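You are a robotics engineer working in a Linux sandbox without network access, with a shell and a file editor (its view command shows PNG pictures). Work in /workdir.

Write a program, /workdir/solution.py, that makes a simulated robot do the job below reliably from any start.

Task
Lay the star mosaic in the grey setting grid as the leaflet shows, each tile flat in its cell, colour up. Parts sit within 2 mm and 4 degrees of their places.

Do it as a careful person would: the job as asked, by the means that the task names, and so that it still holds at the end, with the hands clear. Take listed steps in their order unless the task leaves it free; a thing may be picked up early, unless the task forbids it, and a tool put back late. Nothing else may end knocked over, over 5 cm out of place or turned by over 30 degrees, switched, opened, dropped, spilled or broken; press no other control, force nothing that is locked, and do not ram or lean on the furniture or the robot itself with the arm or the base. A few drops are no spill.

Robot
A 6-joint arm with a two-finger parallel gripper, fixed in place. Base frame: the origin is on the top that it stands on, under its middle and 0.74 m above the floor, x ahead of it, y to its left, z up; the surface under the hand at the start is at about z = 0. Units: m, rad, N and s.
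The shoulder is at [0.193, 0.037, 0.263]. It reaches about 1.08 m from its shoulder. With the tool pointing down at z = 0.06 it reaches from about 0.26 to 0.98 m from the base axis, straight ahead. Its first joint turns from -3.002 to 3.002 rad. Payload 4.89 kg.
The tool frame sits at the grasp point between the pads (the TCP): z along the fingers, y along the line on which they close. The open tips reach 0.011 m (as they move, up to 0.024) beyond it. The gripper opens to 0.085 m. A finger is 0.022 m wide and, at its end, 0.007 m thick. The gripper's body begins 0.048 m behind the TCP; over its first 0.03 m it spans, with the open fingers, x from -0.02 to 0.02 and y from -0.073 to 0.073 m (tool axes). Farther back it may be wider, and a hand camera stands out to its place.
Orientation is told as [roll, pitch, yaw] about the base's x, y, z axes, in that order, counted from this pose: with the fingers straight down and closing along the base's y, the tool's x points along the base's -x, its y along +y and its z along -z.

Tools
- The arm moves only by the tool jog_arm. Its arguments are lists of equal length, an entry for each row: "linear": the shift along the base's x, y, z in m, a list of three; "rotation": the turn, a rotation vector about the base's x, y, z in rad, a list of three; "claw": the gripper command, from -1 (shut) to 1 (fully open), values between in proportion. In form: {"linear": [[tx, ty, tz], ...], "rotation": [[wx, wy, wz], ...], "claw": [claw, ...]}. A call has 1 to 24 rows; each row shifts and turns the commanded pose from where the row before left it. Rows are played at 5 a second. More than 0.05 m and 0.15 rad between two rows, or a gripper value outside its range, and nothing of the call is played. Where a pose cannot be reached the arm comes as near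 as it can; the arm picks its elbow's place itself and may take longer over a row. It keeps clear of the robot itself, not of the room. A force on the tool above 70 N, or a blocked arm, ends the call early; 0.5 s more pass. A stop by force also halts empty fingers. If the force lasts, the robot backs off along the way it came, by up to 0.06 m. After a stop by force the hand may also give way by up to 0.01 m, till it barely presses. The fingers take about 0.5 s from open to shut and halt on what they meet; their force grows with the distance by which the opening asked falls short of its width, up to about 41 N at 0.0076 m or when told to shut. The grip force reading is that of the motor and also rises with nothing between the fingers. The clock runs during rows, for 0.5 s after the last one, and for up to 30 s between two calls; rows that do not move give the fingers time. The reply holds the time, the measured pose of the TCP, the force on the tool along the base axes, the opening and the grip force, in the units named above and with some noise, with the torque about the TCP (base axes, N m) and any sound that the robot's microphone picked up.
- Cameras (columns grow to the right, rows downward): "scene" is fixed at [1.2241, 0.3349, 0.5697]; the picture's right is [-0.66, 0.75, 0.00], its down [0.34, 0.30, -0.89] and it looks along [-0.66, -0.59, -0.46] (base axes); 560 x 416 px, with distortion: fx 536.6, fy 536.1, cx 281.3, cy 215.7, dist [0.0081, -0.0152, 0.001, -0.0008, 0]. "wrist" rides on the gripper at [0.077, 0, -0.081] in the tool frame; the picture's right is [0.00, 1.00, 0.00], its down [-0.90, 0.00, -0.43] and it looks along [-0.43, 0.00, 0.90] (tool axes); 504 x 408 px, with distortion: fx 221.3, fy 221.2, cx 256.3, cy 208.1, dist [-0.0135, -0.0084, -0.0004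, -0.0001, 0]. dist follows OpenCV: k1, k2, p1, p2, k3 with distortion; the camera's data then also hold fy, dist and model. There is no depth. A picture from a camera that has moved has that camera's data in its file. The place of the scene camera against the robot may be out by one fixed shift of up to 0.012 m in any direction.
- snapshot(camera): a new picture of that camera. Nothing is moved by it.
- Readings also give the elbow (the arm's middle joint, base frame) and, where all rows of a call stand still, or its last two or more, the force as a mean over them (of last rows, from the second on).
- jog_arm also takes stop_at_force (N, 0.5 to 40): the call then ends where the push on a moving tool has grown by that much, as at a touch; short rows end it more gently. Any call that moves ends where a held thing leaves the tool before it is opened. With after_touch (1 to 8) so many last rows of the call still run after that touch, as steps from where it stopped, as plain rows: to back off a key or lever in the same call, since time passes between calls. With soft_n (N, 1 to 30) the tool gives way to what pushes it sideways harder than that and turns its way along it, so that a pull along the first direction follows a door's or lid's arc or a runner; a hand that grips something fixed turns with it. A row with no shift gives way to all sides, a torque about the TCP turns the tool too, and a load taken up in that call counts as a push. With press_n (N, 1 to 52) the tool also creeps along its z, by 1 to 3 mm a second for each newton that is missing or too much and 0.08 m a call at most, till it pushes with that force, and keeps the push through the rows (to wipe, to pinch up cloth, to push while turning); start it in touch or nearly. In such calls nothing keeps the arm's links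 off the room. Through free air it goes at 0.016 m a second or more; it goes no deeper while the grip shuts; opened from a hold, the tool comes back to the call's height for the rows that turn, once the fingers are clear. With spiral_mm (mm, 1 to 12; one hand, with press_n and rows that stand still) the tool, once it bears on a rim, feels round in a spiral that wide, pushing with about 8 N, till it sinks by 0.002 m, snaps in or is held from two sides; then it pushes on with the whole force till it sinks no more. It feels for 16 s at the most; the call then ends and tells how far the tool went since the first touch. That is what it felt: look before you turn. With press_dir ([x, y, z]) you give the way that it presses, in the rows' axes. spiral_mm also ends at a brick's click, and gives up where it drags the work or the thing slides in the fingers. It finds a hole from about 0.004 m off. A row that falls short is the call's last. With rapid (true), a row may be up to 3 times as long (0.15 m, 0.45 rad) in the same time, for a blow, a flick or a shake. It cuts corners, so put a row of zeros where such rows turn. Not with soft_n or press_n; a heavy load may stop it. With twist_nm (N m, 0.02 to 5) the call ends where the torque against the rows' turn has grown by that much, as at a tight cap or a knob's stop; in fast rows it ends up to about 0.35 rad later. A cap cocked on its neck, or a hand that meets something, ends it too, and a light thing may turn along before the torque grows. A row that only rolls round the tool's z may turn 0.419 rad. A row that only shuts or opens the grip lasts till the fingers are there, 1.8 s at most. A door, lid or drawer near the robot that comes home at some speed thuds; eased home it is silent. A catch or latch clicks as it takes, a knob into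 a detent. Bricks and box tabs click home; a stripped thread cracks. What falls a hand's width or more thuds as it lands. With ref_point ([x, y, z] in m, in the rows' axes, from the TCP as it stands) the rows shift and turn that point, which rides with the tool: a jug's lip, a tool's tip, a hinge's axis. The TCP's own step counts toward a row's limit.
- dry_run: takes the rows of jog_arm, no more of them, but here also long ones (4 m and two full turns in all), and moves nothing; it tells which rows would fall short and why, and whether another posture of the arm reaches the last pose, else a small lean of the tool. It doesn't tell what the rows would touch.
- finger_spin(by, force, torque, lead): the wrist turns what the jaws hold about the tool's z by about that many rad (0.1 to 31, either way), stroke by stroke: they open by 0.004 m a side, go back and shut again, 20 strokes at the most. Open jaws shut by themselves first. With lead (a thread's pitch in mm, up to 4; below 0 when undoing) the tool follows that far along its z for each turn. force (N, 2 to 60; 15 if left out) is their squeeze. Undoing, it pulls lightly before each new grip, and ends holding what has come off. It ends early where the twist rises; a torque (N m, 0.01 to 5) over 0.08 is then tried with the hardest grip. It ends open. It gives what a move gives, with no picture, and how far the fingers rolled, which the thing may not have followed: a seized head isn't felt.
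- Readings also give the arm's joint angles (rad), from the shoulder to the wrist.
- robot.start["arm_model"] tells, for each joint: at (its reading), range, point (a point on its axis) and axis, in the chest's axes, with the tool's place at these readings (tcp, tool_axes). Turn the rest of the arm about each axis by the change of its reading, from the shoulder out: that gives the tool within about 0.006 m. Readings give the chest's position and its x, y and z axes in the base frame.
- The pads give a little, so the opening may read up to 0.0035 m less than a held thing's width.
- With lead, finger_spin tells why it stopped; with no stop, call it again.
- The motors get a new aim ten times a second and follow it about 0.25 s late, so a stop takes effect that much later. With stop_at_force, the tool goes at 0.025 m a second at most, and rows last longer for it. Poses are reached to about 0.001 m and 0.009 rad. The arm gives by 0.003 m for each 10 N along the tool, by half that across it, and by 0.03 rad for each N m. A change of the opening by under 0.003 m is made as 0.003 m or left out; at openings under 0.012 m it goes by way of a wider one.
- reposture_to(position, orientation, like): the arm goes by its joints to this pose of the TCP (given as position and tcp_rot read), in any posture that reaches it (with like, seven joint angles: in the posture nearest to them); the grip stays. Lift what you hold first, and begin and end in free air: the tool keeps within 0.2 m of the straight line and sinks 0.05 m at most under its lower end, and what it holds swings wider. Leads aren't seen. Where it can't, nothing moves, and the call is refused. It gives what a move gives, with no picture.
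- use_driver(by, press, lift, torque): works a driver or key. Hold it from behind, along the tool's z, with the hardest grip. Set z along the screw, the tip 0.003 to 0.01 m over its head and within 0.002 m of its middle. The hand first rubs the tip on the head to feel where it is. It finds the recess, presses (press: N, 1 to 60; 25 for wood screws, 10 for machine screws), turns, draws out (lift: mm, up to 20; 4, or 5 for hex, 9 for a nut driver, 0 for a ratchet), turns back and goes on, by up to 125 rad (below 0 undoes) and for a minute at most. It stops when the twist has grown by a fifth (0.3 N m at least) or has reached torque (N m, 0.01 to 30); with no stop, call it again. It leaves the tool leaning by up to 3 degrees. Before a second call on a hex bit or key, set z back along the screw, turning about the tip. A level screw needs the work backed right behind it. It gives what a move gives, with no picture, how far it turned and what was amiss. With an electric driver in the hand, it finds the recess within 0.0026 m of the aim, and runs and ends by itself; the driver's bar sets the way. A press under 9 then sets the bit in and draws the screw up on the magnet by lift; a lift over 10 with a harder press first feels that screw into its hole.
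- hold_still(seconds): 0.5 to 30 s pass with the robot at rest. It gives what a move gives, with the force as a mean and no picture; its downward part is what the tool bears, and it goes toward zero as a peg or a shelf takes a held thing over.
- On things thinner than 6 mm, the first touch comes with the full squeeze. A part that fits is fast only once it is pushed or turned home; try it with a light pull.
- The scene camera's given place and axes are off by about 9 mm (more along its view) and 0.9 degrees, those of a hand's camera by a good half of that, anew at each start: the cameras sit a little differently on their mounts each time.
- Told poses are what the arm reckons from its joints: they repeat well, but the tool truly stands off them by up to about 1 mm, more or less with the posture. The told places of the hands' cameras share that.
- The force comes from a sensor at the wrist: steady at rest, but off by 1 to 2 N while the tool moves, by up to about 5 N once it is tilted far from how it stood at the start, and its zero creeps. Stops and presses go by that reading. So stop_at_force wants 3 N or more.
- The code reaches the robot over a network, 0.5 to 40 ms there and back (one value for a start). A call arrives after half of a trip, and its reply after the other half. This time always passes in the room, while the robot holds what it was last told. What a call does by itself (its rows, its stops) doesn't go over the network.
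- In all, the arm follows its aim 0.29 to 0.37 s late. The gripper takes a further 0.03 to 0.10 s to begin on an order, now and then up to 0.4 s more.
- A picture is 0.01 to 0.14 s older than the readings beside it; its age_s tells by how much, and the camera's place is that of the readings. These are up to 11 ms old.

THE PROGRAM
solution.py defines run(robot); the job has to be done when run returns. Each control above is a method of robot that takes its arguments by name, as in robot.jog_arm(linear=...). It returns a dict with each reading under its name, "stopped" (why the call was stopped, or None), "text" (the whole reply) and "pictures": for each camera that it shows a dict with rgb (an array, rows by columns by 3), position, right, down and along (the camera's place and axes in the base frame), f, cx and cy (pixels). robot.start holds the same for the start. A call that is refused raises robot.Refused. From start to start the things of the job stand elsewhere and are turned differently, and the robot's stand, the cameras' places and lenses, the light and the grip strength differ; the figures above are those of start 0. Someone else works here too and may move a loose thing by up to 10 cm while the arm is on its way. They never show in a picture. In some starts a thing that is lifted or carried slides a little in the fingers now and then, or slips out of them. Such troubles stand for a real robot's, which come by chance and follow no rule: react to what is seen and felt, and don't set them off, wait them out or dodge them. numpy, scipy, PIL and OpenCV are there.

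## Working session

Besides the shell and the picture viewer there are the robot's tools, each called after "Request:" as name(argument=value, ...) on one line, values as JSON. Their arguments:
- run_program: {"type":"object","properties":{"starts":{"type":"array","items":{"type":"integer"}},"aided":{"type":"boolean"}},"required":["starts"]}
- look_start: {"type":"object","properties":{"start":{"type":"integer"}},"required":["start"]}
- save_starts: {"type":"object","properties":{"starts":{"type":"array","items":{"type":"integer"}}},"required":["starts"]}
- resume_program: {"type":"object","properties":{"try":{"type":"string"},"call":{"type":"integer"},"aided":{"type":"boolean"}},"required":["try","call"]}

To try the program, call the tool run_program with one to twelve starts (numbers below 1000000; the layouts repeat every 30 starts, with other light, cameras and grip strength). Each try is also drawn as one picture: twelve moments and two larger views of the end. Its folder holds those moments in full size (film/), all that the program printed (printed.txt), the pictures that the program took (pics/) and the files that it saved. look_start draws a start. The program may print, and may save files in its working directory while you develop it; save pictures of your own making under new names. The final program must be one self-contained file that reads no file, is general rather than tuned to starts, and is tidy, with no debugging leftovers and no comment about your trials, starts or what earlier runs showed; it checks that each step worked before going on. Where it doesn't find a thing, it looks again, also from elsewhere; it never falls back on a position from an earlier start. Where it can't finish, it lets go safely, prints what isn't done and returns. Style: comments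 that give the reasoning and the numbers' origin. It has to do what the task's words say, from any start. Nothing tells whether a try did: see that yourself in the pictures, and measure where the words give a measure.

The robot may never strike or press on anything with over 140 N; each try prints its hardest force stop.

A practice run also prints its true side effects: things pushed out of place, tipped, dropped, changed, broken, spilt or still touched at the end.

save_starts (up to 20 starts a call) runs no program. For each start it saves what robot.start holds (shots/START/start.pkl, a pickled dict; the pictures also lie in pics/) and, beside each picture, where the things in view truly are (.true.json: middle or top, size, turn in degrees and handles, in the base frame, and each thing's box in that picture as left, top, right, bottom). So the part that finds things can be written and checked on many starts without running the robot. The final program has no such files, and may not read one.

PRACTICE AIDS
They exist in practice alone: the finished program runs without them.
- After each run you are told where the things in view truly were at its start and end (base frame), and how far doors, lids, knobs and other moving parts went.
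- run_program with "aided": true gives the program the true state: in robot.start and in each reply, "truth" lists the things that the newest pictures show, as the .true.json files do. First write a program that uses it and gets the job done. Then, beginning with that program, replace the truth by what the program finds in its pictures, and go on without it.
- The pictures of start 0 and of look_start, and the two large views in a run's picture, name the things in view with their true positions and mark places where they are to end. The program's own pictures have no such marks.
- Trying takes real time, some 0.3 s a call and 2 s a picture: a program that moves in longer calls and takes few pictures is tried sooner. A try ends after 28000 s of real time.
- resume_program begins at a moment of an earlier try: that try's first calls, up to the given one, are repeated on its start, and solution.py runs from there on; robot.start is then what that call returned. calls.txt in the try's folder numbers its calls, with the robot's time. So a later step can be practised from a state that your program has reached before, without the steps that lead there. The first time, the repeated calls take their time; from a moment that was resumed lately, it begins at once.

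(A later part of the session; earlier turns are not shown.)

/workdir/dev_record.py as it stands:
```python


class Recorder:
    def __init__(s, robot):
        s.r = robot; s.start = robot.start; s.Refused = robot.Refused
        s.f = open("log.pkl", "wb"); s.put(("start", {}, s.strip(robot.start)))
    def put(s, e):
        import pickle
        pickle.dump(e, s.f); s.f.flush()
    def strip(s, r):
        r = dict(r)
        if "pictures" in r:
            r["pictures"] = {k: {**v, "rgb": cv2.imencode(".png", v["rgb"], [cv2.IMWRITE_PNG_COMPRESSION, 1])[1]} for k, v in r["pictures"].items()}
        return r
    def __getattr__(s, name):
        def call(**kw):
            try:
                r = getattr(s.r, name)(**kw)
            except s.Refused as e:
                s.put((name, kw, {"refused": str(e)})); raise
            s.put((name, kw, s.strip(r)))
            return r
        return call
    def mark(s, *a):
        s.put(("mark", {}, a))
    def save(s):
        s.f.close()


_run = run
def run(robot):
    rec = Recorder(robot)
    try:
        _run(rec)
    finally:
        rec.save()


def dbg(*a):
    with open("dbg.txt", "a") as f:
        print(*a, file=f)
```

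```bash
cd /workdir; ls; wc -l parts/*.py; cat build.sh
```

```text
build.sh
cal
dev_record.py
ed.py
exp1.py
exp2.py
exp3.py
exp4.py
exp5.py
explore_lib.py
gfit.py
gfit2.py
gfit3.py
grab.py
hook.py
k.py
lib.py
mont.py
parts
parts_017
pics
replay.py
runs
shots
sm.py
solution.py
start0
t_body.py
t_calls.py
t_crop.py
t_dry.py
t_edge.py
t_fit.py
t_g.py
t_ghost.py
t_grasp.py
t_land.py
t_land2.py
t_leaf.py
t_pics.py
t_rep.py
t_rep2.py
t_survey.py
t_tile.py
t_x.py
t_zoom.py
truth.py
v
   239 parts/10_geometry.py
    77 parts/20_kinematics.py
   138 parts/30_view.py
   176 parts/40_grid.py
   293 parts/45_tiles.py
   213 parts/50_arm.py
   128 parts/60_grasps.py
   288 parts/70_scene.py
   483 parts/80_job.py
  2035 total
# build.sh [experiment file]: lib.py = the parts; solution.py = parts + experiment + recorder
cd /workdir; cat parts/[0-9]*.py > lib.py
cat lib.py $1 dev_record.py > solution.py
```

```bash
cd /workdir; cat parts/80_job.py
```

```text
# ---------------------------------------------------------------- the job
STAND_OFF = 0.065           # from here the camera has the whole tile ahead of the fingers
HOVER = TILE_THICK + 0.005  # a tile this far over its seat clears its neighbours
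PATIENCE = 14               # rounds in a row without a tile laid before giving up


class Job:
    """Picks the tiles and sets them. `tile`, `grasp` and `held` tell what is in the hand."""

    def __init__(self, robot):
        self.arm = Arm(robot)
        self.scene = Scene(self.arm)
        self.tile = self.grasp = self.held = None
        self.seated = None      # the level at which the finger tips meet a laid tile
        self.barred = []        # poses and postures for setting that the robot has declined
        self.last_seen = {}     # for each kind, where a search for it begins
        self.looks = 0          # looks for a missing tile since the last one was laid

    def prepare(self, start):
        arm, scene = self.arm, self.scene
        views = [View(start["pictures"]["scene"], start),
                 View(start["pictures"]["wrist"], start, arm.mount)]
        arm.move([Pose(arm.pose.R, at_height(arm.pose.p, max(arm.pose.p[2], 0.38)))])
        views.append(scene.find_grid())
        scene.find_leaflet(views)
        for tries_left in (2, 1, 0):
            try:
                scene.calibrate()
                self.gauge_fingers()
                break
            except Trouble as trouble:
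                dbg("TROUBLE", trouble)  #DEV
                if not tries_left:
                    raise Stuck(trouble)
                arm.raise_to(TRAVEL_Z)
                scene.find_grid()
        scene.survey()
        dbg("mount", np.round(arm.mount, 4), np.round(scene.grid.p, 4), np.round(turn_of(scene.grid.R), 4))  #DEV
        dbg([[round(float(t.trust), 2) for t in scene.tiles if t.kind is k] for k in KINDS])  #DEV

    def gauge_fingers(self):
        """Views alone leave the camera's height over the finger tips unsure by a millimetre.
        Settle it by both seeing and touching the floor of a square cell."""
        arm, scene = self.arm, self.scene
        for cell, grip in itertools.product(KINDS[3].cells, KINDS[3].grips):
            floor = Pose((cell @ grip.frame).R, at_height(cell.p, 0))
            tool = scene.grid @ floor @ tool_at(TOOL_DOWN, np.zeros(3), PROBE_OPENING)
            if not arm.travel(tool.shifted(0.045 * UP), OUTWARD, PROBE_OPENING, [tool]):
                continue
            if scene.refit_grid(arm.look(), scene.grid, [], (3, 2, 1.5), 0.003):
                level = self.feel_level((scene.grid @ floor).p, 0.005)
                error = level - (scene.grid @ floor).p[2]
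                dbg("gauge %.2f level %.1f" % (1000 * error, 1000 * level))  #DEV
                arm.mount[3:] -= error * CAMERA_ON_TOOL.R[2]
                scene.grid = scene.grid.shifted(error * UP)
                self.seated = level + TILE_THICK
                arm.raise_to(TRAVEL_Z)
                return
        raise Trouble("the floor of the grid cannot be touched")

    def feel_level(self, point, depth):
        """The height at which the closed finger tips meet something, down to `depth` under
        this point. The tool is upright and near by."""
        arm = self.arm
        tool = tool_at(arm.aim.R, point, PROBE_OPENING)
        # The tips reach farther as they close, so they first get 9 mm over the point.
        above = Pose(tool.R, at_height(tool.p, max(arm.aim.p[2], tool.p[2] + 0.009)))
        if np.linalg.norm(above.p - arm.aim.p) > 0.002:
            arm.move([Pose(tool.R, at_height(arm.aim.p, above.p[2])), above], step=0.02)
        if above.p[2] < tool.p[2] + 0.03:
            arm.grip(PROBE_OPENING)
        if not arm.feel(tool.shifted(-depth * UP), PROBE_OPENING, depth + 0.007):
            raise Trouble("nothing is to be felt where a face should be")
        return arm.pose.p[2] - tip_reach(PROBE_OPENING)

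    # ------------------------------------------------------------ picking
    def settings(self, kind, held, width, posture):
        """The ways to set a tile that is held so, by the arm's model, the handiest first:
        (number of the cell, the tile's pose in the grid's frame)."""
        arm, ways = self.arm, []
        outline = np.vstack([arm.outline(width), held(kind.solid)])
        for index, same in itertools.product(self.scene.free_cells(kind), kind.alike):
            seat = kind.cells[index] @ same
            tool = self.scene.grid @ seat @ held.inverse()
            if any(side == posture and np.linalg.norm(tool.p - pose.p) < 0.01
                   and np.linalg.norm(turn_of(tool.R @ pose.R.T)) < 0.2
                   for pose, side in self.barred):
                continue
            joints = [arm.clear_joints(pose, posture, outline)
                      for pose in (tool, tool.shifted(0.04 * UP))]
            if joints[0] is not None and joints[1] is not None:
                ways.append((abs(joints[0][5] - arm.joints[5]), index, seat))
        return [way[1:] for way in sorted(ways, key=lambda way: way[0])]

    def setting_grasps(self, kind, posture):
        return [grasp for grasp in upright_grasps(kind)
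                if self.settings(kind, grasp.held, grasp.width, posture)]

    def plans(self, tile):
        """Grasps and postures for this tile, the best first. Each failure changes the choice."""
        arm = self.arm
        if tile.flat and tile.failures % 3 < 2:
            for posture in (arm.posture, -arm.posture):
                grasps = sorted(self.setting_grasps(tile.kind, posture),
                                key=lambda grasp: -np.trace((tile.pose @ grasp.tool).R @ arm.aim.R.T))
                yield from ((grasp, posture) for grasp in np.roll(grasps, -tile.failures))
        random = np.random.default_rng(tile.failures)
        grasps = sorted(fetching_grasps(tile),
                        key=lambda grasp: grasp.cost + 0.2 * tile.failures * random.random())
        yield from ((grasp, posture) for posture in (OUTWARD, INWARD) for grasp in grasps)

    def stand_over(self, tile):
        """Go to where the best grasp that is free and in reach begins. Returns it, or None."""
        arm = self.arm
        # A neighbour may have been moved; in the end only touch can rule a grasp out.
        clutter = self.scene.clutter([other for other in self.scene.tiles
                                      if other is not tile and tile.failures < 4])
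        for grasp, posture in self.plans(tile):
            tool = tile.pose @ grasp.tool
            fingers = tool(tip_points(grasp.width, grasp.opening))
            rest = tool(np.vstack(hand_boxes(grasp.opening)[2:] + [HAND_BULK]))
            if clearance(np.vstack([fingers, rest]), clutter) < 0 or rest[:, 2].min() < 0.014:
                continue
            if arm.travel(tool.shifted(-STAND_OFF * tool.R[:, 2]), posture, grasp.opening, [tool]):
                return grasp
        return None

    def study(self, tile):
        """Look at the tile from close by till its pose is sure. One view will do for a flat
        tile whose height is going to be felt; else it takes two from different sides.
        Returns the last view, or None if the tile is gone."""
        arm, scene, views, count = self.arm, self.scene, [], 0
        grasp = self.stand_over(tile)
        simple = grasp and grasp.upright and not tile.failures
        view = arm.look() if grasp else scene.look_at(tile.pose.p, 0.2)
        for _ in range(4):
            if view is None:
                break
            views.append(view)
            expected = tile.pose.p
            count = scene.measure(tile, views[-3:])
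            if count and np.linalg.norm(tile.pose.p - expected) > 0.03:
                views, count = views[-1:], 1
            elif count > 1 or count and simple and tile.flat and not scene.over_grid(tile.pose.p):
                break
            taken = np.array([unit(view.camera.p - tile.pose.p) for view in views])
            face = tile.pose.R[:, 2] if count else UP
            view = (scene.look_at(tile.pose.p, 0.2, wanted=lambda sight:
                                  (taken @ sight).max() < 0.9 and sight @ face > 0.45)
                    or scene.look_at(tile.pose.p, 0.2,
                                     wanted=lambda sight: (taken @ sight).max() < 0.96))
        return views[-1] if count else None

    def pick(self, tile, view):
        """Take the tile that `view` showed and lift it."""
        arm, scene, kind = self.arm, self.scene, tile.kind
        grasp = self.stand_over(tile)
        tile.failures += 1
        if grasp is None:
            raise Trouble(f"a {kind.name} cannot be reached")
        start = arm.aim
        if grasp.upright:
            # A picture tells the height only roughly, and with it the place along its ray.
            # No face lies lower than that of a tile on the table.
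            seen = tile.pose.p[2]
            error = self.feel_level(tile.pose.p, np.clip(seen - 0.013, 0.004, 0.016)) - seen
            pose, fit = refine_tile([view], [scene.hidden(view, kind)], kind,
                                    tile.pose.shifted(error * view.rise(tile.pose.p)),
                                    LYING * [1, 1, 1, 1, 1, 0.001], (2.5, 1.5))
            dbg("  felt %.1f top %.1f fit %.2f" % (1000 * error, 1000 * (seen + error), fit))  #DEV
            if fit < 0.5:
                raise Trouble(f"the {kind.name} is not at the height at which it was seen")
            tile.pose = levelled(pose)
            arm.move([(tile.pose @ grasp.tool).shifted((PINCH + 0.004) * UP)], grasp.opening)
        tool = tile.pose @ grasp.tool
        if arm.feel(tool, slow=0.009 if grasp.upright else 0.02):
            # The tips go 1.5 mm farther as they close, so the tool makes room for that.
            if (tool.p - arm.pose.p) @ tool.R[:, 2] > grasp.give:
                raise Trouble(f"a finger met something beside the {kind.name}")
            arm.move([arm.aim.shifted(-0.0015 * tool.R[:, 2])])
        if grasp.upright and abs(arm.pose.p[2] - tool.p[2]) > 0.0005:
            arm.move([arm.aim.shifted((tool.p[2] - arm.pose.p[2]) * UP)])
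        # Asking for 9 mm less than the width gives the full squeeze.
        arm.grip(grasp.width - 0.009)
        dbg("  grip", "up" * grasp.upright, arm.posture, "cost %.2f" % grasp.cost, arm.opening, arm.reading["grip_force"], np.round(1000 * (tool.inverse() @ arm.pose).p, 1), "tilt %.0f" % np.degrees(tool.tilt))  #DEV
        if abs(arm.opening - grasp.width) > (0.002 if grasp.upright else 0.007):
            raise Trouble(f"the fingers did not close on the sides of the {kind.name}")
        # The pads centre the tile between them; along them it stays where it was.
        missed = (arm.pose.inverse() @ tile.pose).p - grasp.tool.inverse().p
        self.tile, self.grasp = tile, grasp
        self.hold(grasp.held.shifted(missed * [1, 0, 1]))
        scene.tiles.remove(tile)
        arm.move([arm.aim.shifted(0.004 * UP), start], step=0.02)
        self.check_grip()
        tile.failures = 0

    def hold(self, held):
        self.held = held
        self.arm.load = np.zeros((0, 3)) if held is None else held(self.tile.kind.solid)

    def gripping(self):
        return self.arm.opening > self.arm.asked + 0.003 and self.arm.reading["grip_force"] > 8

    def check_grip(self):
        if not self.gripping():
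            raise Trouble(f"the {self.tile.kind.name} has slipped out of the fingers")

    def let_go(self):
        """Open the fingers; the tile is then a loose one again, about where it was held."""
        self.tile.pose = levelled(self.arm.pose @ self.held)
        self.scene.enter(self.tile)
        self.hold(None)
        self.arm.grip(self.arm.opening + 0.006)

    # ------------------------------------------------------------ setting
    def measure_held(self, view):
        """Measure the tile in the hand. Returns whether it is still held well for setting."""
        kind, hidden = self.tile.kind, grown(view.hand, 2)
        pose = view.tool @ self.held
        # Touch gave its height in the fingers and the pads give its turn.
        tight = np.array([0.005, 0.005, 0.008, 0.0015, 0.0015, 0.0002])
        firm, firm_fit = refine_tile([view], [hidden], kind, pose, tight, (5, 2.5, 1.5))
        loose, loose_fit = refine_tile([view], [hidden], kind, firm, LEANING / 3, (5, 2.5, 1.5))
        d, e = pose.inverse() @ firm, firm.inverse() @ loose  #DEV
        dbg("  held %.2f" % firm_fit, np.round(d.p * 1000, 2), "%.1f" % (1000 * turn_of(d.R)[2]), "loose %.2f" % loose_fit, np.round(e.p * 1000, 1), np.round(np.degrees(turn_of(e.R)), 1))  #DEV
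        slid = loose_fit > firm_fit + 0.08 and kind.apart(firm, loose) > 0.003
        self.hold(view.tool.inverse() @ (loose if slid else firm))
        return firm_fit > 0.5 and not slid

    def hover(self):
        """Bring the held tile over a free cell. Returns the cell's number and the tile's pose
        in it, or None if the tile, as it is held, cannot be brought to any."""
        arm = self.arm
        for index, seat in self.settings(self.tile.kind, self.held, self.grasp.width, arm.posture):
            tool = self.scene.grid @ seat @ self.held.inverse()
            if arm.travel(tool.shifted(HOVER * UP), arm.posture, None, [tool]):
                self.check_grip()
                return index, seat
            self.barred.append((tool, arm.posture))
        return None

    def set_down(self):
        """Let the held tile go into a free cell. Returns the cell's number, or None if the
        tile has to be taken anew for that."""
        arm, scene = self.arm, self.scene
        for _ in range(3):
            setting = self.hover()
            if setting is None:
                return None
            index, seat = setting
            view = arm.look()
            if not self.measure_held(view):
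                return None
            before = scene.grid @ seat  #DEV
            if not scene.check_grid(view, [view.tool(arm.load)]):
                continue
            dbg("  cell", index, np.round(1000 * ((scene.grid @ seat).p - before.p), 2))  #DEV
            tool = scene.grid @ seat @ self.held.inverse()
            tool = self.inject(tool)  #DEV
            arm.move([tool.shifted((HOVER - 0.002) * UP)])
            touched = arm.feel(tool.shifted(-0.001 * UP), slow=HOVER)
            self.check_grip()
            dbg("  stop", touched, np.round(1000 * (arm.pose.p - tool.p), 2), "%.1f" % (1000 * turn_of(arm.pose.R @ tool.R.T)[2]))  #DEV
            # The finger tips land on the neighbours with the tile a pinch's depth over its seat.
            if arm.pose.p[2] < tool.p[2] + PINCH + 0.0025:
                self.let_go()
                return index
            arm.move([tool.shifted(HOVER * UP)], step=0.02)
        return None

    def inject(self, tool):  #DEV
        return tool  #DEV

    def lies_flat(self, kind, index):
        """Feel whether a tile lies flat in this cell: one that rests on a rib is at least
        2 mm too high in its middle. The tool is upright and near by."""
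        middle = at_height(self.scene.cell(kind, index).p, self.seated)
        raised = self.feel_level(middle, 0.004) - self.seated
        dbg("  SEAT %.1f" % (1000 * raised), "RAISED" * int(raised > .001))  #DEV
        self.arm.raise_to(TRAVEL_Z)
        return -0.002 < raised < 0.001

    def confirm(self, tile, index):
        if not self.lies_flat(tile.kind, index):
            raise Trouble(f"the {tile.kind.name} does not lie flat in its cell")
        self.scene.tiles.remove(tile)
        self.scene.laid.append((tile.kind, index))
        self.looks = 0

    def reach_over(self, kind, pose):
        """Bring the closed fingers upright over a tile that lies flat in this pose."""
        arm = self.arm
        for posture, grip in itertools.product((arm.posture, -arm.posture), kind.grips):
            tool = tool_at((pose @ grip.frame).R @ TOOL_DOWN, pose.p, PROBE_OPENING)
            if arm.travel(tool.shifted(0.04 * UP), posture, PROBE_OPENING, [tool]):
                return
        raise Trouble(f"the {kind.name} cannot be reached")

    def push_home(self, tile, index, view):
        """Slide a tile that lies just beside its cell into it, with the finger tips on its face."""
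        arm, scene, kind = self.arm, self.scene, tile.kind
        tile.failures += 1
        if not scene.check_grid(view, [tile.solid]):
            raise Trouble("the grid has been moved")
        lying = levelled(tile.pose)
        seat = max((scene.cell(kind, index) @ same for same in kind.alike),
                   key=lambda seat: np.trace(seat.R @ lying.R.T))
        self.reach_over(kind, lying)
        level = self.feel_level(lying.p, lying.p[2] - self.seated + 0.004)
        if level < self.seated + 0.001:
            return
        # The tips, 11 mm to each side, meet a leaning face above its middle. It is the
        # tile's back that has to come over the cell.
        error = level - 0.011 * tile.pose.tilt - lying.p[2]
        back = tile.pose(-TILE_THICK * UP) + error * view.rise(lying.p)
        shift = at_height(seat.p - back, 0)
        twist = turn_of(seat.R @ lying.R.T)[2]
        dbg("  push", np.round(1000 * shift, 1), "%.1f deg" % np.degrees(twist), "level %.1f" % (1000 * (level - self.seated)))  #DEV
        # The arm and the pads give by about a millimetre before the tile follows.
        target = Pose(turn_z(twist) @ arm.aim.R, arm.aim.p + shift + 0.001 * unit(shift))
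        arm.play(np.vstack([np.zeros((4, 6)), arm.rows([arm.aim, target], 0.001, 0.02)]), press_n=8)

    # ------------------------------------------------------------ parking
    def park(self):
        """Lay the held tile down flat on a free spot from which it can be taken upright."""
        arm, scene, kind = self.arm, self.scene, self.tile.kind
        axes = resting_turn(kind, self.held, self.grasp.width)[0]
        axes = turn_z(turn_of(arm.aim.R @ axes.T)[2]) @ axes
        solid = arm.load @ axes.T
        foot = at_height(solid.mean(0), solid[:, 2].min())
        rim = levelled(Pose(axes, -foot) @ self.held)(np.vstack([kind.rim, kind.corners]))
        # The folded wrist reaches 0.6 m; the other posture is kept well inside its 0.9 m.
        farthest = 0.82 if self.setting_grasps(kind, OUTWARD) else 0.56
        clutter, uneven = scene.clutter(scene.tiles), []
        for point, yaw in scene.free_places(rim, arm.pose.p, farthest):
            tool = Pose(turn_z(yaw) @ axes, point - turn_z(yaw) @ foot)
            if (any(np.linalg.norm(point - other) < 0.06 for other in uneven)
                    or clearance(tool(arm.outline(arm.opening + 0.006)), clutter) < 0
                    or not arm.travel(tool.shifted(TRAVEL_Z * UP), arm.posture, None, [tool])):
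                continue
            self.check_grip()
            touched = arm.feel(tool.shifted(-0.008 * UP), slow=0.025)
            self.check_grip()
            dbg("  park", np.round(point, 3), touched, "%.1f" % (1000 * (arm.pose.p[2] - tool.p[2])))  #DEV
            if touched and arm.pose.p[2] < tool.p[2] + BOARD_THICK + 0.006 + 0.01 * len(uneven):
                self.let_go()
                arm.grip(arm.opening + 0.008)
                arm.raise_to(TRAVEL_Z)
                return
            uneven.append(point)
            arm.move([tool.shifted(TRAVEL_Z * UP)])
        scene.survey()
        raise Trouble(f"there is no place to put the {kind.name} down")

    # ------------------------------------------------------------ the whole
    def choose(self, kind):
        """The next tile of this kind: first one that lies on the grid, else the surest. If none
        is known, go round the lookouts, twice at the most, from where the last one was."""
        scene = self.scene
        lookouts = scene.lookouts(self.last_seen.get(kind, scene.grid.p))
        while not (tiles := [tile for tile in scene.tiles if tile.kind is kind]):
            rounds, number = divmod(self.looks, len(lookouts))
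            if rounds == 2:
                raise Stuck(f"no further {kind.name} is to be found")
            self.looks += 1
            if view := scene.look_at(lookouts[number], 0.4 - 0.1 * rounds):
                scene.note_tiles(view, [kind], lookouts[number], 0.35, any_side=True)
        return max(tiles, key=lambda tile: tile.trust * (1 + 2 * scene.over_grid(tile.pose.p))
                   - 0.15 * tile.failures)

    def find(self, kind):
        """The next tile of this kind, measured, and the view of it."""
        while True:
            tile = self.choose(kind)
            dbg("%s at %s t=%.0f" % (kind.name, np.round(tile.pose.p, 3), self.arm.reading["t"]), "f%d" % tile.failures, "%.2f" % tile.trust)  #DEV
            if self.looks == 0:
                self.last_seen[kind] = tile.pose.p
            if view := self.study(tile):
                return tile, view
            dbg("  GONE")  #DEV
            self.scene.tiles.remove(tile)

    def lay_one(self, kind):
        tile, view = self.find(kind)
        if tile.failures:
            self.scene.note_tiles(view, KINDS, tile.pose.p, 0.12)
        index = self.scene.cell_near(tile)
        if index is not None and tile.failures % 4 < 3:
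            self.push_home(tile, index, view)
        else:
            self.pick(tile, view)
            index = self.set_down() if self.grasp.upright else None
        if index is None:
            self.park()
        else:
            self.confirm(tile, index)

    def recover(self):
        """Make the hand free and clear again. A tile that it has lost is sought under it."""
        arm, scene = self.arm, self.scene
        arm.grip(arm.asked if self.held else arm.opening + 0.006)
        if self.held and not self.gripping():
            place = (arm.pose @ self.held).p
            self.let_go()
            rest = FLOOR_Z + RIB_HIGH if scene.over_grid(place) else BOARD_THICK / 2
            self.tile.pose.p = at_height(place, rest + TILE_THICK)
        arm.raise_to(TRAVEL_Z)
        if self.held:
            self.park()

    def inspect(self):
        """Look at the mosaic. A tile that is not seen in its cell counts as loose again. The
        dark joints blur the outlines, so one that only seems a little off is first felt."""
        scene = self.scene
        view = scene.look_at(scene.grid.p, 0.23)
        if not (view and scene.check_grid(view)):
            raise Trouble("the mosaic is not to be seen where it was")
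        for kind, index in list(scene.laid):
            cell = scene.cell(kind, index)
            pose, fit = refine_tile([view], [grown(view.hand, 2)], kind, cell,
                                    LYING * [1, 1, 0.3, 0.5, 0.5, 0.01], (2.5, 1.5))
            off = cell.inverse() @ pose
            dbg("  inspect %s %d %.2f %.1f %.1f" % (kind.name[0], index, fit, 1000 * np.linalg.norm(off.p), np.degrees(turn_of(off.R)[2])))  #DEV
            # The task allows 2 mm and 4 degrees.
            if fit < 0.3 or np.linalg.norm(off.p) > 0.002 or abs(turn_of(off.R)[2]) > np.radians(4):
                scene.laid.remove((kind, index))
                tile = Tile(kind, cell, 1.0)
                scene.enter(tile)
                if fit >= 0.3:
                    self.reach_over(kind, cell)
                    self.confirm(tile, index)

    def missing(self):
        return [kind for kind in KINDS if self.scene.free_cells(kind)]

    def lay_all(self):
        """Lay the kinds in the leaflet's order, each one fully before the next."""
        most, idle, troubled = 0, 0, False
        while idle < PATIENCE:
            try:
                if troubled:
                    self.recover()
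                    troubled = False
                if self.missing():
                    self.lay_one(self.missing()[0])
                else:
                    self.inspect()
                    if not self.missing():
                        return
            except Trouble as trouble:
                dbg("TROUBLE", trouble)  #DEV
                troubled = True
            idle = 0 if len(self.scene.laid) > most else idle + 1
            most = max(most, len(self.scene.laid))
        raise Stuck("trying again does not help")

    def give_up(self):
        """Leave the hand empty and clear: if there is no free spot, a held tile is lowered
        where it is till it rests on something."""
        arm = self.arm
        with contextlib.suppress(Trouble, Stuck, arm.robot.Refused):
            if self.seated:
                self.recover()
        with contextlib.suppress(Trouble, arm.robot.Refused):
            if self.held:
                drop = arm.aim(arm.load)[:, 2].min()
                arm.feel(arm.aim.shifted(-drop * UP), slow=0.06)
                self.let_go()
            arm.raise_to(TRAVEL_Z)


def run(robot):
    job = Job(robot)
    try:
        job.prepare(robot.start)
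        job.lay_all()
        print("The mosaic is laid.")
    except (Stuck, Trouble, robot.Refused) as reason:
        job.give_up()
        print(f"Stopped, as {reason}. Not laid:", ", ".join(
            f"{len(job.scene.free_cells(kind))} x {kind.name}" for kind in job.missing()) or "none")
```

```bash
cd /workdir; cat parts/10_geometry.py parts/20_kinematics.py parts/30_view.py
```

```text
"""Lay the star mosaic: 24 tiles into the setting grid, in the leaflet's order.

The ribs of the grid are only 4 mm high and the tiles stand 3 mm apart, so no finger fits
between two of them. Each tile is therefore pinched by its top few millimetres, measured in
the hand against the grid in one picture, lowered until the fingers are just over its
neighbours, and let go into its cell. All measuring is done with the wrist camera, whose
mount is first calibrated on the grid. Units: m, rad, N.
"""
import contextlib
import itertools

import cv2
import numpy as np
from scipy.optimize import least_squares
from scipy.spatial import ConvexHull
from scipy.spatial.transform import Rotation

UP = np.array([0.0, 0.0, 1.0])


def turn(vector):
    return Rotation.from_rotvec(vector).as_matrix()


def turn_z(angle):
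    return turn(angle * UP)


def turn_of(matrix):
    return Rotation.from_matrix(matrix).as_rotvec()


def unit(vector):
    return vector / np.maximum(np.linalg.norm(vector, axis=-1, keepdims=True), 1e-12)


def wrap(angle, period=2 * np.pi):
    return (angle + period / 2) % period - period / 2


def at_height(xy, z):
    xy = np.asarray(xy, float)[..., :2]
    return np.concatenate([xy, np.full(xy.shape[:-1] + (1,), z)], -1)


def box(xs, ys, zs):
    return np.array([[x, y, z] for x in xs for y in ys for z in zs], float)


class Pose:
    """A rigid placement; `a @ b` chains two, `a(points)` carries points out of its frame."""

    def __init__(self, R, p):
        self.R, self.p = R, np.array(p, float)

    def __matmul__(self, other):
        return Pose(self.R @ other.R, self(other.p))

    def __call__(self, points):
        return np.asarray(points) @ self.R.T + self.p

    def inverse(self):
        return Pose(self.R.T, -self.p @ self.R)

    def shifted(self, shift):
        return Pose(self.R, self.p + shift)

    def nudged(self, step):
        """Turned by step[:3] and shifted by step[3:6], both in its own axes."""
        return Pose(self.R @ turn(step[:3]), self(step[3:6]))

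    @property
    def tilt(self):
        """The angle between its z axis and the vertical line."""
        return np.arccos(min(1.0, abs(self.R[2, 2])))


def flat_pose(p, yaw):
    return Pose(turn_z(yaw), p)


def levelled(pose):
    """The nearest pose that lies flat."""
    axis = np.cross(pose.R[:, 2], UP)
    angle = np.arctan2(np.linalg.norm(axis), pose.R[2, 2])
    return Pose(turn(unit(axis) * angle) @ pose.R, pose.p)


# ---------------------------------------------------------------- the hand (maker's figures)
TOOL_DOWN = np.diag([-1.0, 1.0, -1.0])
MAX_OPENING = 0.085
PAD_HALF, PAD_THICK, PAD_LONG = 0.011, 0.007, 0.0375
CAMERA_LEAN = np.arcsin(0.43)
CAMERA_ON_TOOL = Pose(turn([0, -CAMERA_LEAN, 0]) @ turn_z(np.pi / 2), [0.077, 0, -0.0806])


def tool_pose(reading):
    return Pose(Rotation.from_euler("xyz", reading["tcp_rot"]).as_matrix() @ TOOL_DOWN,
                reading["position"])


def tip_reach(opening):
    """How far the finger tips stand beyond the TCP. They swing on 57 mm links, which gives
    the stated 11 mm when fully open and 24 mm at the most, near 12 mm of opening."""
    link = 0.05715
    return 0.0243 - link + np.sqrt(link ** 2 - (opening / 2 - 0.006) ** 2)


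def hand_boxes(opening):
    """Pads, then their linkages, as corner points in the tool frame."""
    tip, half = tip_reach(opening), opening / 2
    pads = [box((-PAD_HALF, PAD_HALF), (s * half, s * (half + PAD_THICK)), (tip - PAD_LONG, tip))
            for s in (1, -1)]
    links = [np.vstack([
        box((-0.014, 0.014), (s * (half + 0.003), s * (half + 0.015)), (tip - 0.022,)),
        box((-0.02, 0.02), (s * half, s * (half + 0.031)), (tip - 0.042,)),
        box((-0.02, 0.02), (s * 0.005, s * 0.073), (-0.075,))]) for s in (1, -1)]
    return pads + links


# ---------------------------------------------------------------- the grid and the tiles
# The grid's frame lies in the middle of its floor. The star is made of 45 degree rhombi of
# side 46 mm; that fixes every cell but the 21 mm wide border. The tiles are 3 mm smaller
# than their cells. Ribs, plate and wooden base were measured with the camera and by touch.
SIDE = 0.046
SLANT = SIDE / np.sqrt(2)
INNER = SIDE + SLANT
OUTER = INNER + 0.021
RIB_FOOT, RIB_TOP, RIB_HIGH = 0.0010, 0.0006, 0.004
PLATE_HALF, WOOD_HALF, WOOD_BELOW = 0.110, 0.120, 0.0049
FLOOR_Z = 0.0245
TILE_THICK, BOARD_THICK = 0.016, 0.009
JOINT = 0.003
QUARTERS = [turn_z(k * np.pi / 2) for k in range(4)]

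# One quarter of the ribs; the other three are the same, turned.
RIBS = np.array([
    [(0, 0), (SIDE, 0)], [(0, 0), (SLANT, SLANT)],
    [(SIDE, 0), (INNER, SLANT)], [(SIDE, 0), (INNER, -SLANT)],
    [(SLANT, SLANT), (INNER, SLANT)], [(SLANT, SLANT), (SLANT, INNER)],
    [(INNER, -INNER), (INNER, -SLANT)], [(INNER, -SLANT), (INNER, SLANT)],
    [(INNER, SLANT), (INNER, INNER)], [(INNER, INNER), (INNER, OUTER)],
    [(OUTER, -INNER), (OUTER, -SLANT)], [(OUTER, -SLANT), (OUTER, SLANT)],
    [(OUTER, SLANT), (OUTER, INNER)]])


def rim_of(corners, spacing, spare):
    """Points along a polygon's sides, `spare` short of the corners, and the way out at each."""
    rows = []
    for start, end in zip(corners, np.roll(corners, -1, 0)):
        length, along = np.linalg.norm(end - start), unit(end - start)
        count = int(np.clip(length / spacing, 4, 16))
        rows += [(start + way * along, np.cross(along, UP))
                 for way in np.linspace(spare, length - spare, count)]
    return [np.array(column) for column in zip(*rows)]


class Grip:
    """A way to hold a tile, in the tile's frame: a frame with y along the line on which the
    pads close, the tile's width along that line, and the points midway between the pads at
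    which both meet the tile."""

    def __init__(self, frame, width, patch):
        self.frame, self.width, self.patch = frame, width, patch


def side_grip(corners, degrees):
    """By two sides or corners. The frame lies in the tile's face."""
    axes = turn_z(np.radians(degrees))
    x, y, _ = (corners @ axes).T
    spans = [x[np.abs(y - end) < 1e-6] for end in (y.min(), y.max())]
    along = (max(map(min, spans)) + min(map(max, spans))) / 2
    top = axes @ [along, (y.min() + y.max()) / 2, 0]
    return Grip(Pose(axes, top), np.ptp(y), np.array([top, top - TILE_THICK * UP]))


def face_grip(corners, side):
    """By face and back, 6 mm or more from the corners and at most 20 mm from the middle."""
    middle = corners.mean(0) - TILE_THICK / 2 * UP
    patch = np.clip(0.6 * (corners - corners.mean(0)), -0.02, 0.02)
    return Grip(Pose(turn([side * np.pi / 2, 0, 0]), middle), TILE_THICK, middle + patch)


class Kind:
    """One sort of tile. Its frame lies in the middle of the coloured face, z out of it, y
    across it. `tint` weighs red, green and blue so that greys give 0 and its colour about 1
    more than wood or table; under the likeness `least` a patch cannot be of this kind.
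    `spare` grips only serve to fetch a tile, since they hold it less firmly."""

    def __init__(self, name, rgb, tint, least, cell, across, symmetry, grips, spare=()):
        self.name, self.rgb, self.least = name, np.array(rgb, float), least
        self.tint = None if tint is None else np.array(tint, np.float32)
        corners = at_height(cell, 0.0)
        normals = np.cross(unit(np.roll(corners, -1, 0) - corners), UP)
        before = np.roll(normals, 1, 0)
        corners -= JOINT / 2 * (normals + before) / (1 + (normals * before).sum(1))[:, None]
        axes = turn_z(np.radians(across - 90))
        corners = corners @ axes
        middle = (corners.max(0) + corners.min(0)) / 2
        self.corners = corners - middle
        self.solid = np.vstack([self.corners, self.corners - TILE_THICK * UP])
        self.radius = np.linalg.norm(self.corners, axis=1).max()
        self.rim, self.outward = rim_of(self.corners, 0.004, 0.004)
        # Each cell is given as the pose of a tile seated in it.
        first = Pose(axes, axes @ middle + TILE_THICK * UP)
        self.cells = [Pose(quarter, np.zeros(3)) @ first for quarter in QUARTERS]
        self.alike = [flat_pose(np.zeros(3), 2 * np.pi * k / symmetry) for k in range(symmetry)]
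        axis = unit(self.corners[0]) if len(grips) > 1 else np.array([0.0, 1.0, 0.0])
        self.turned_over = Pose(turn(np.pi * axis), -TILE_THICK * UP)
        self.grips, self.spare = ([side_grip(self.corners, degrees + flip)
                                   for flip in (0, 180) for degrees in group]
                                  for group in (grips, spare))
        self.spare += [face_grip(self.corners, side) for side in (1, -1)]

    def apart(self, pose, other):
        """How far a corner has to go at most between two poses of such a tile."""
        return min(np.linalg.norm((pose @ same)(self.corners) - other(self.corners), axis=1).max()
                   for same in self.alike)


# The leaflet's steps 2 to 6, each with its cell in the first quarter (corners anticlockwise).
# In its view from above, blue lies anticlockwise of each axis and yellow clockwise of it.
KINDS = [
    Kind("blue diamond", rgb=(55, 80, 125), tint=(0, -7, 7), least=0.25,
         cell=[(0, 0), (SIDE, 0), (INNER, SLANT), (SLANT, SLANT)],
         across=90, symmetry=2, grips=(0, 45), spare=(22.5,)),
    Kind("yellow diamond", rgb=(195, 145, 45), tint=(0, 8, -8), least=1.0,
         cell=[(0, 0), (SLANT, SLANT), (SLANT, INNER), (0, SIDE)],
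         across=135, symmetry=2, grips=(0, 45), spare=(22.5,)),
    Kind("white triangle", rgb=(200, 190, 165), tint=None, least=0.0,
         cell=[(SIDE, 0), (INNER, -SLANT), (INNER, SLANT)],
         across=0, symmetry=1, grips=(0,), spare=(45, 90, 135)),
    Kind("red square", rgb=(150, 55, 45), tint=(6, -8, 2), least=0.55,
         cell=[(SLANT, SLANT), (INNER, SLANT), (INNER, INNER), (SLANT, INNER)],
         across=0, symmetry=4, grips=(0, 90)),
    Kind("green bar", rgb=(60, 100, 70), tint=(-6, 9, -3), least=0.25,
         cell=[(INNER, -INNER), (OUTER, -INNER), (OUTER, OUTER), (INNER, OUTER)],
         across=0, symmetry=2, grips=(0,)),
]


# ---------------------------------------------------------------- kinematics
OUTWARD, INWARD = 1, -1     # the hand stands beyond the wrist, or is folded in before it


class Kinematics:
    """The arm's joints in closed form, with the link lengths taken from its own model."""

    def __init__(self, start):
        model = start["arm_model"]
        axes = np.array(model["axis"], float)
        self.used = np.flatnonzero(np.linalg.norm(axes, axis=1) > 0.5)
        self.count = len(axes)
        points, axes = np.array(model["point"])[self.used], axes[self.used]
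        self.low, self.high = np.array(model["range"])[self.used].T
        self.shoulder = points[0] + start["chest position"]
        self.upper, self.fore = (np.linalg.norm(np.cross(points[k + 1] - points[k], axes[1]))
                                 for k in (1, 2))
        self.aside = (points[4] - points[0]) @ axes[1]
        self.wrist = abs((points[5] - points[4]) @ axes[4])
        self.hand = (model["tcp"] - points[4]) @ axes[5]

    def solve(self, pose, posture):
        """Joint angles (elbow up) and the places of the elbow and of the three wrist joints,
        or None where the links cannot meet."""
        x, z = pose.R[:, 0], pose.R[:, 2]
        last = pose.p - self.hand * z
        dx, dy, _ = last - self.shoulder
        radius = np.hypot(dx, dy)
        if radius <= self.aside:
            return None
        swing = np.arctan2(dy, dx) - np.arcsin(self.aside / radius)
        ahead = np.array([np.cos(swing), np.sin(swing), 0.0])
        side = np.array([-ahead[1], ahead[0], 0.0])
        axis = posture * unit(np.cross(side, z))
        middle = last + self.wrist * axis
        first = middle - self.aside * side
        out, up = (first - self.shoulder) @ ahead, first[2] - self.shoulder[2]
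        cosine = (out ** 2 + up ** 2 - self.upper ** 2 - self.fore ** 2) / (
            2 * self.upper * self.fore)
        if abs(cosine) >= 1:
            return None
        bend = np.arccos(cosine)
        lift = np.arctan2(out, up) - np.arctan2(self.fore * np.sin(bend),
                                                self.upper + self.fore * cosine)
        centre = (self.low[3] + self.high[3]) / 2
        pitch = centre + wrap(lift + bend - np.arctan2(axis[2], -axis @ ahead) - centre)
        roll = np.arctan2(np.cross(axis, x) @ z, axis @ x)
        joints = np.array([swing, lift, bend, pitch, posture * np.arccos(side @ z), roll])
        elbow = self.shoulder + self.upper * (np.sin(lift) * ahead + np.cos(lift) * UP)
        return joints, np.array([elbow, first, middle, last])

    def pose_at(self, joints):
        swing, lift, bend, pitch, fold, roll = joints
        ahead = np.array([np.cos(swing), np.sin(swing), 0.0])
        side = np.array([-ahead[1], ahead[0], 0.0])
        first = self.shoulder + sum(length * (np.sin(angle) * ahead + np.cos(angle) * UP)
                                    for length, angle in ((self.upper, lift),
                                                          (self.fore, lift + bend)))
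        axis = -np.cos(lift + bend - pitch) * ahead + np.sin(lift + bend - pitch) * UP
        z = np.cos(fold) * side + np.sin(fold) * np.cross(axis, side)
        x = np.cos(roll) * axis + np.sin(roll) * np.cross(z, axis)
        return Pose(np.column_stack([x, np.cross(z, x), z]),
                    first + self.aside * side - self.wrist * axis + self.hand * z)

    def allows(self, joints):
        """Inside the ranges with a margin. The elbow stays 0.15 rad from straight, and short
        of 2.75 rad, just past which the wrist meets the shoulder."""
        return (np.all(joints > self.low + 0.08) and np.all(joints < self.high - 0.08)
                and 0.15 < joints[2] < 2.75 and abs(joints[5]) < 2.9
                and 0.45 < abs(joints[4]) < np.pi - 0.45)

    def as_read(self, joints):
        reading = np.zeros(self.count)
        reading[self.used] = joints
        return reading.tolist()


# ---------------------------------------------------------------- pictures
class View:
    """One picture, with the readings of the tool and its fingers when it was taken."""

    def __init__(self, picture, reading, mount=None, gains=1.0):
        self.rgb = np.float32(picture["rgb"] * gains)
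        self.size = np.array(self.rgb.shape[1::-1])
        self.focal = np.array([picture["f"], picture.get("fy", picture["f"])])
        self.centre = np.array([picture["cx"], picture["cy"]])
        self.dist = np.array(picture.get("dist", np.zeros(5)), float)
        axes = np.column_stack([picture["right"], picture["down"], picture["along"]])
        self.told = Pose(Rotation.from_matrix(axes).as_matrix(), picture["position"])
        self.tool = tool_pose(reading)
        self.opening = reading["gripper_width"]
        if mount is not None:
            # The wrist camera's axes tell the tool's turn more finely than the reading does.
            self.tool = Pose(self.told.R @ CAMERA_ON_TOOL.R.T, self.tool.p)
            self.told = self.tool @ CAMERA_ON_TOOL
        self.set_mount(np.zeros(6) if mount is None else mount)

    def set_mount(self, mount):
        """`mount` is the camera's small turn and shift from where it is told to be."""
        self.camera = self.told.nudged(mount)
        self.hand = self.outline([self.tool(part) for part in hand_boxes(self.opening)])

    def project(self, points, camera=None):
        camera = camera or self.camera
        local = (points - camera.p) @ camera.R
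        depth = np.maximum(local[..., 2], 1e-3)
        # Far outside the picture the distortion polynomial would fold points back into it.
        x, y = np.clip(local[..., 0] / depth, -50, 50), np.clip(local[..., 1] / depth, -50, 50)
        r2 = np.minimum(x * x + y * y, 3.0)
        k1, k2, p1, p2, k3 = self.dist
        radial = 1 + r2 * (k1 + r2 * (k2 + r2 * k3))
        return np.stack([x * radial + 2 * p1 * x * y + p2 * (r2 + 2 * x * x),
                         y * radial + 2 * p2 * x * y + p1 * (r2 + 2 * y * y)],
                        -1) * self.focal + self.centre

    def on_level(self, pixels, z):
        """Where the rays through these pixels meet the level z."""
        ideal = (np.asarray(pixels, float).reshape(-1, 1, 2) - self.centre) / self.focal
        rays = at_height(cv2.undistortPoints(ideal, np.eye(3), self.dist)[:, 0], 1.0)
        rays = rays @ self.camera.R.T
        return self.camera.p + rays * (z - self.camera.p[2]) / np.minimum(rays[:, 2:], -0.05)

    def rise(self, point):
        """The shift that raises `point` by one unit along the camera's ray through it."""
        return (self.camera.p - point) / (self.camera.p[2] - point[2])

    def faces(self, pose):
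        return unit(self.camera.p - pose.p) @ pose.R[:, 2] > 0.3

    def outline(self, solids, margin=0):
        """The mask of the pixels that these convex solids cover."""
        mask = np.zeros(self.rgb.shape[:2], np.uint8)
        for solid in solids:
            # What reaches behind the camera is cut off 30 mm ahead of it.
            depth = (solid - self.camera.p) @ self.camera.R[:, 2] - 0.03
            ahead, behind = np.flatnonzero(depth > 0), np.flatnonzero(depth <= 0)
            cuts = [solid[a] + (solid[b] - solid[a]) * depth[a] / (depth[a] - depth[b])
                    for a, b in itertools.product(ahead, behind)]
            if len(ahead):
                hull = cv2.convexHull(np.int32(self.project(np.vstack([solid[ahead], *cuts])) * 8))
                cv2.fillConvexPoly(mask, hull, 1, shift=3)
        return grown(mask, margin)

    def shows(self, pixels, hidden, border=3):
        inside = np.all((pixels > border) & (pixels < self.size - 1 - border), -1)
        index = np.where(inside[..., None], np.rint(pixels), 0).astype(int)
        return inside & (hidden[index[..., 1], index[..., 0]] == 0)

    def profiles(self, image, pixels, normals, steps):
        """The image across edges: a row for each pixel, averaged over 3 px along the edge."""
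        along = normals[:, ::-1] * [-1, 1]
        centre = pixels[:, None] + steps[None, :, None] * normals[:, None]
        rows = [np.float32(centre + shift * along[:, None]) for shift in (-1, 0, 1)]
        return sum(cv2.remap(image, row[..., 0], row[..., 1], cv2.INTER_CUBIC,
                             borderMode=cv2.BORDER_REPLICATE) for row in rows) / 3

    def across(self, points, outward, along):
        """Unit normals in the picture of edges through `points`, turned to the outer side."""
        pixels = self.project(points)
        tangent = unit(self.project(points + 1e-3 * along) - pixels)
        normals = tangent[:, ::-1] * [-1, 1]
        side = ((self.project(points + 1e-3 * outward) - pixels) * normals).sum(1)
        return normals * np.where(side < 0, -1, 1)[:, None]

    def likeness(self, kind):
        """How much each pixel looks like this kind of tile: by its hue, which shadows leave
        alone, or for white by its weakest channel, less any colour, on a ratio scale."""
        if kind.tint is None:
            grey = np.maximum(self.rgb.min(2) - np.ptp(self.rgb, axis=2), 0)
            return 1.2 * np.log((grey + 30) / 125)
        return self.rgb @ kind.tint / (self.rgb.sum(2) + 25)

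    def bodies(self, kind):
        """1 where a pixel may show any side of such a tile: grey, or its glaze. 0 for table and
        wood, whose red exceeds their green by 4 % of their brightness. 0.5 for other glazes."""
        excess = (self.rgb[..., 0] - self.rgb[..., 1]) / (self.rgb.sum(2) + 25)
        level = np.clip((0.04 - excess) / 0.025, 0, 1)
        for other in KINDS:
            if other.tint is not None:
                level[self.likeness(other) > other.least + 0.15] = 1 if other is kind else 0.5
        return level

    def from_above(self, image, hidden, centre, half, step, z):
        """An image laid flat on the level z (rows go along y), where it is valid, and the
        place of each of its points."""
        ticks = np.arange(-half, half + step / 2, step)
        world = at_height(np.stack(np.meshgrid(ticks + centre[0], ticks + centre[1]), -1), z)
        pixels = np.float32(self.project(world))
        flat = cv2.remap(image, pixels[..., 0], pixels[..., 1], cv2.INTER_LINEAR)
        return flat, self.shows(pixels, grown(hidden, 4)), world


def grown(mask, margin):
    if margin == 0:
        return mask
    return cv2.dilate(mask, cv2.getStructuringElement(cv2.MORPH_ELLIPSE, (2 * margin + 1,) * 2))


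PROFILE_STEP = 0.25


def profile_steps(reach):
    return np.arange(-reach - 0.75, reach + 0.76, PROFILE_STEP)


def peak_places(slopes, steps, index):
    """Sub-sample places of the peaks `index` in rows of slopes, and whether they are peaks."""
    rows = np.arange(len(slopes))
    index = np.clip(index, 1, slopes.shape[1] - 2)
    before, peak, after = (slopes[rows, index + k] for k in (-1, 0, 1))
    shift = 0.5 * (before - after) / np.minimum(before - 2 * peak + after, -1e-6)
    return (steps[2:-2][index] + PROFILE_STEP * np.clip(shift, -1, 1), peak,
            (peak >= before) & (peak >= after))
```

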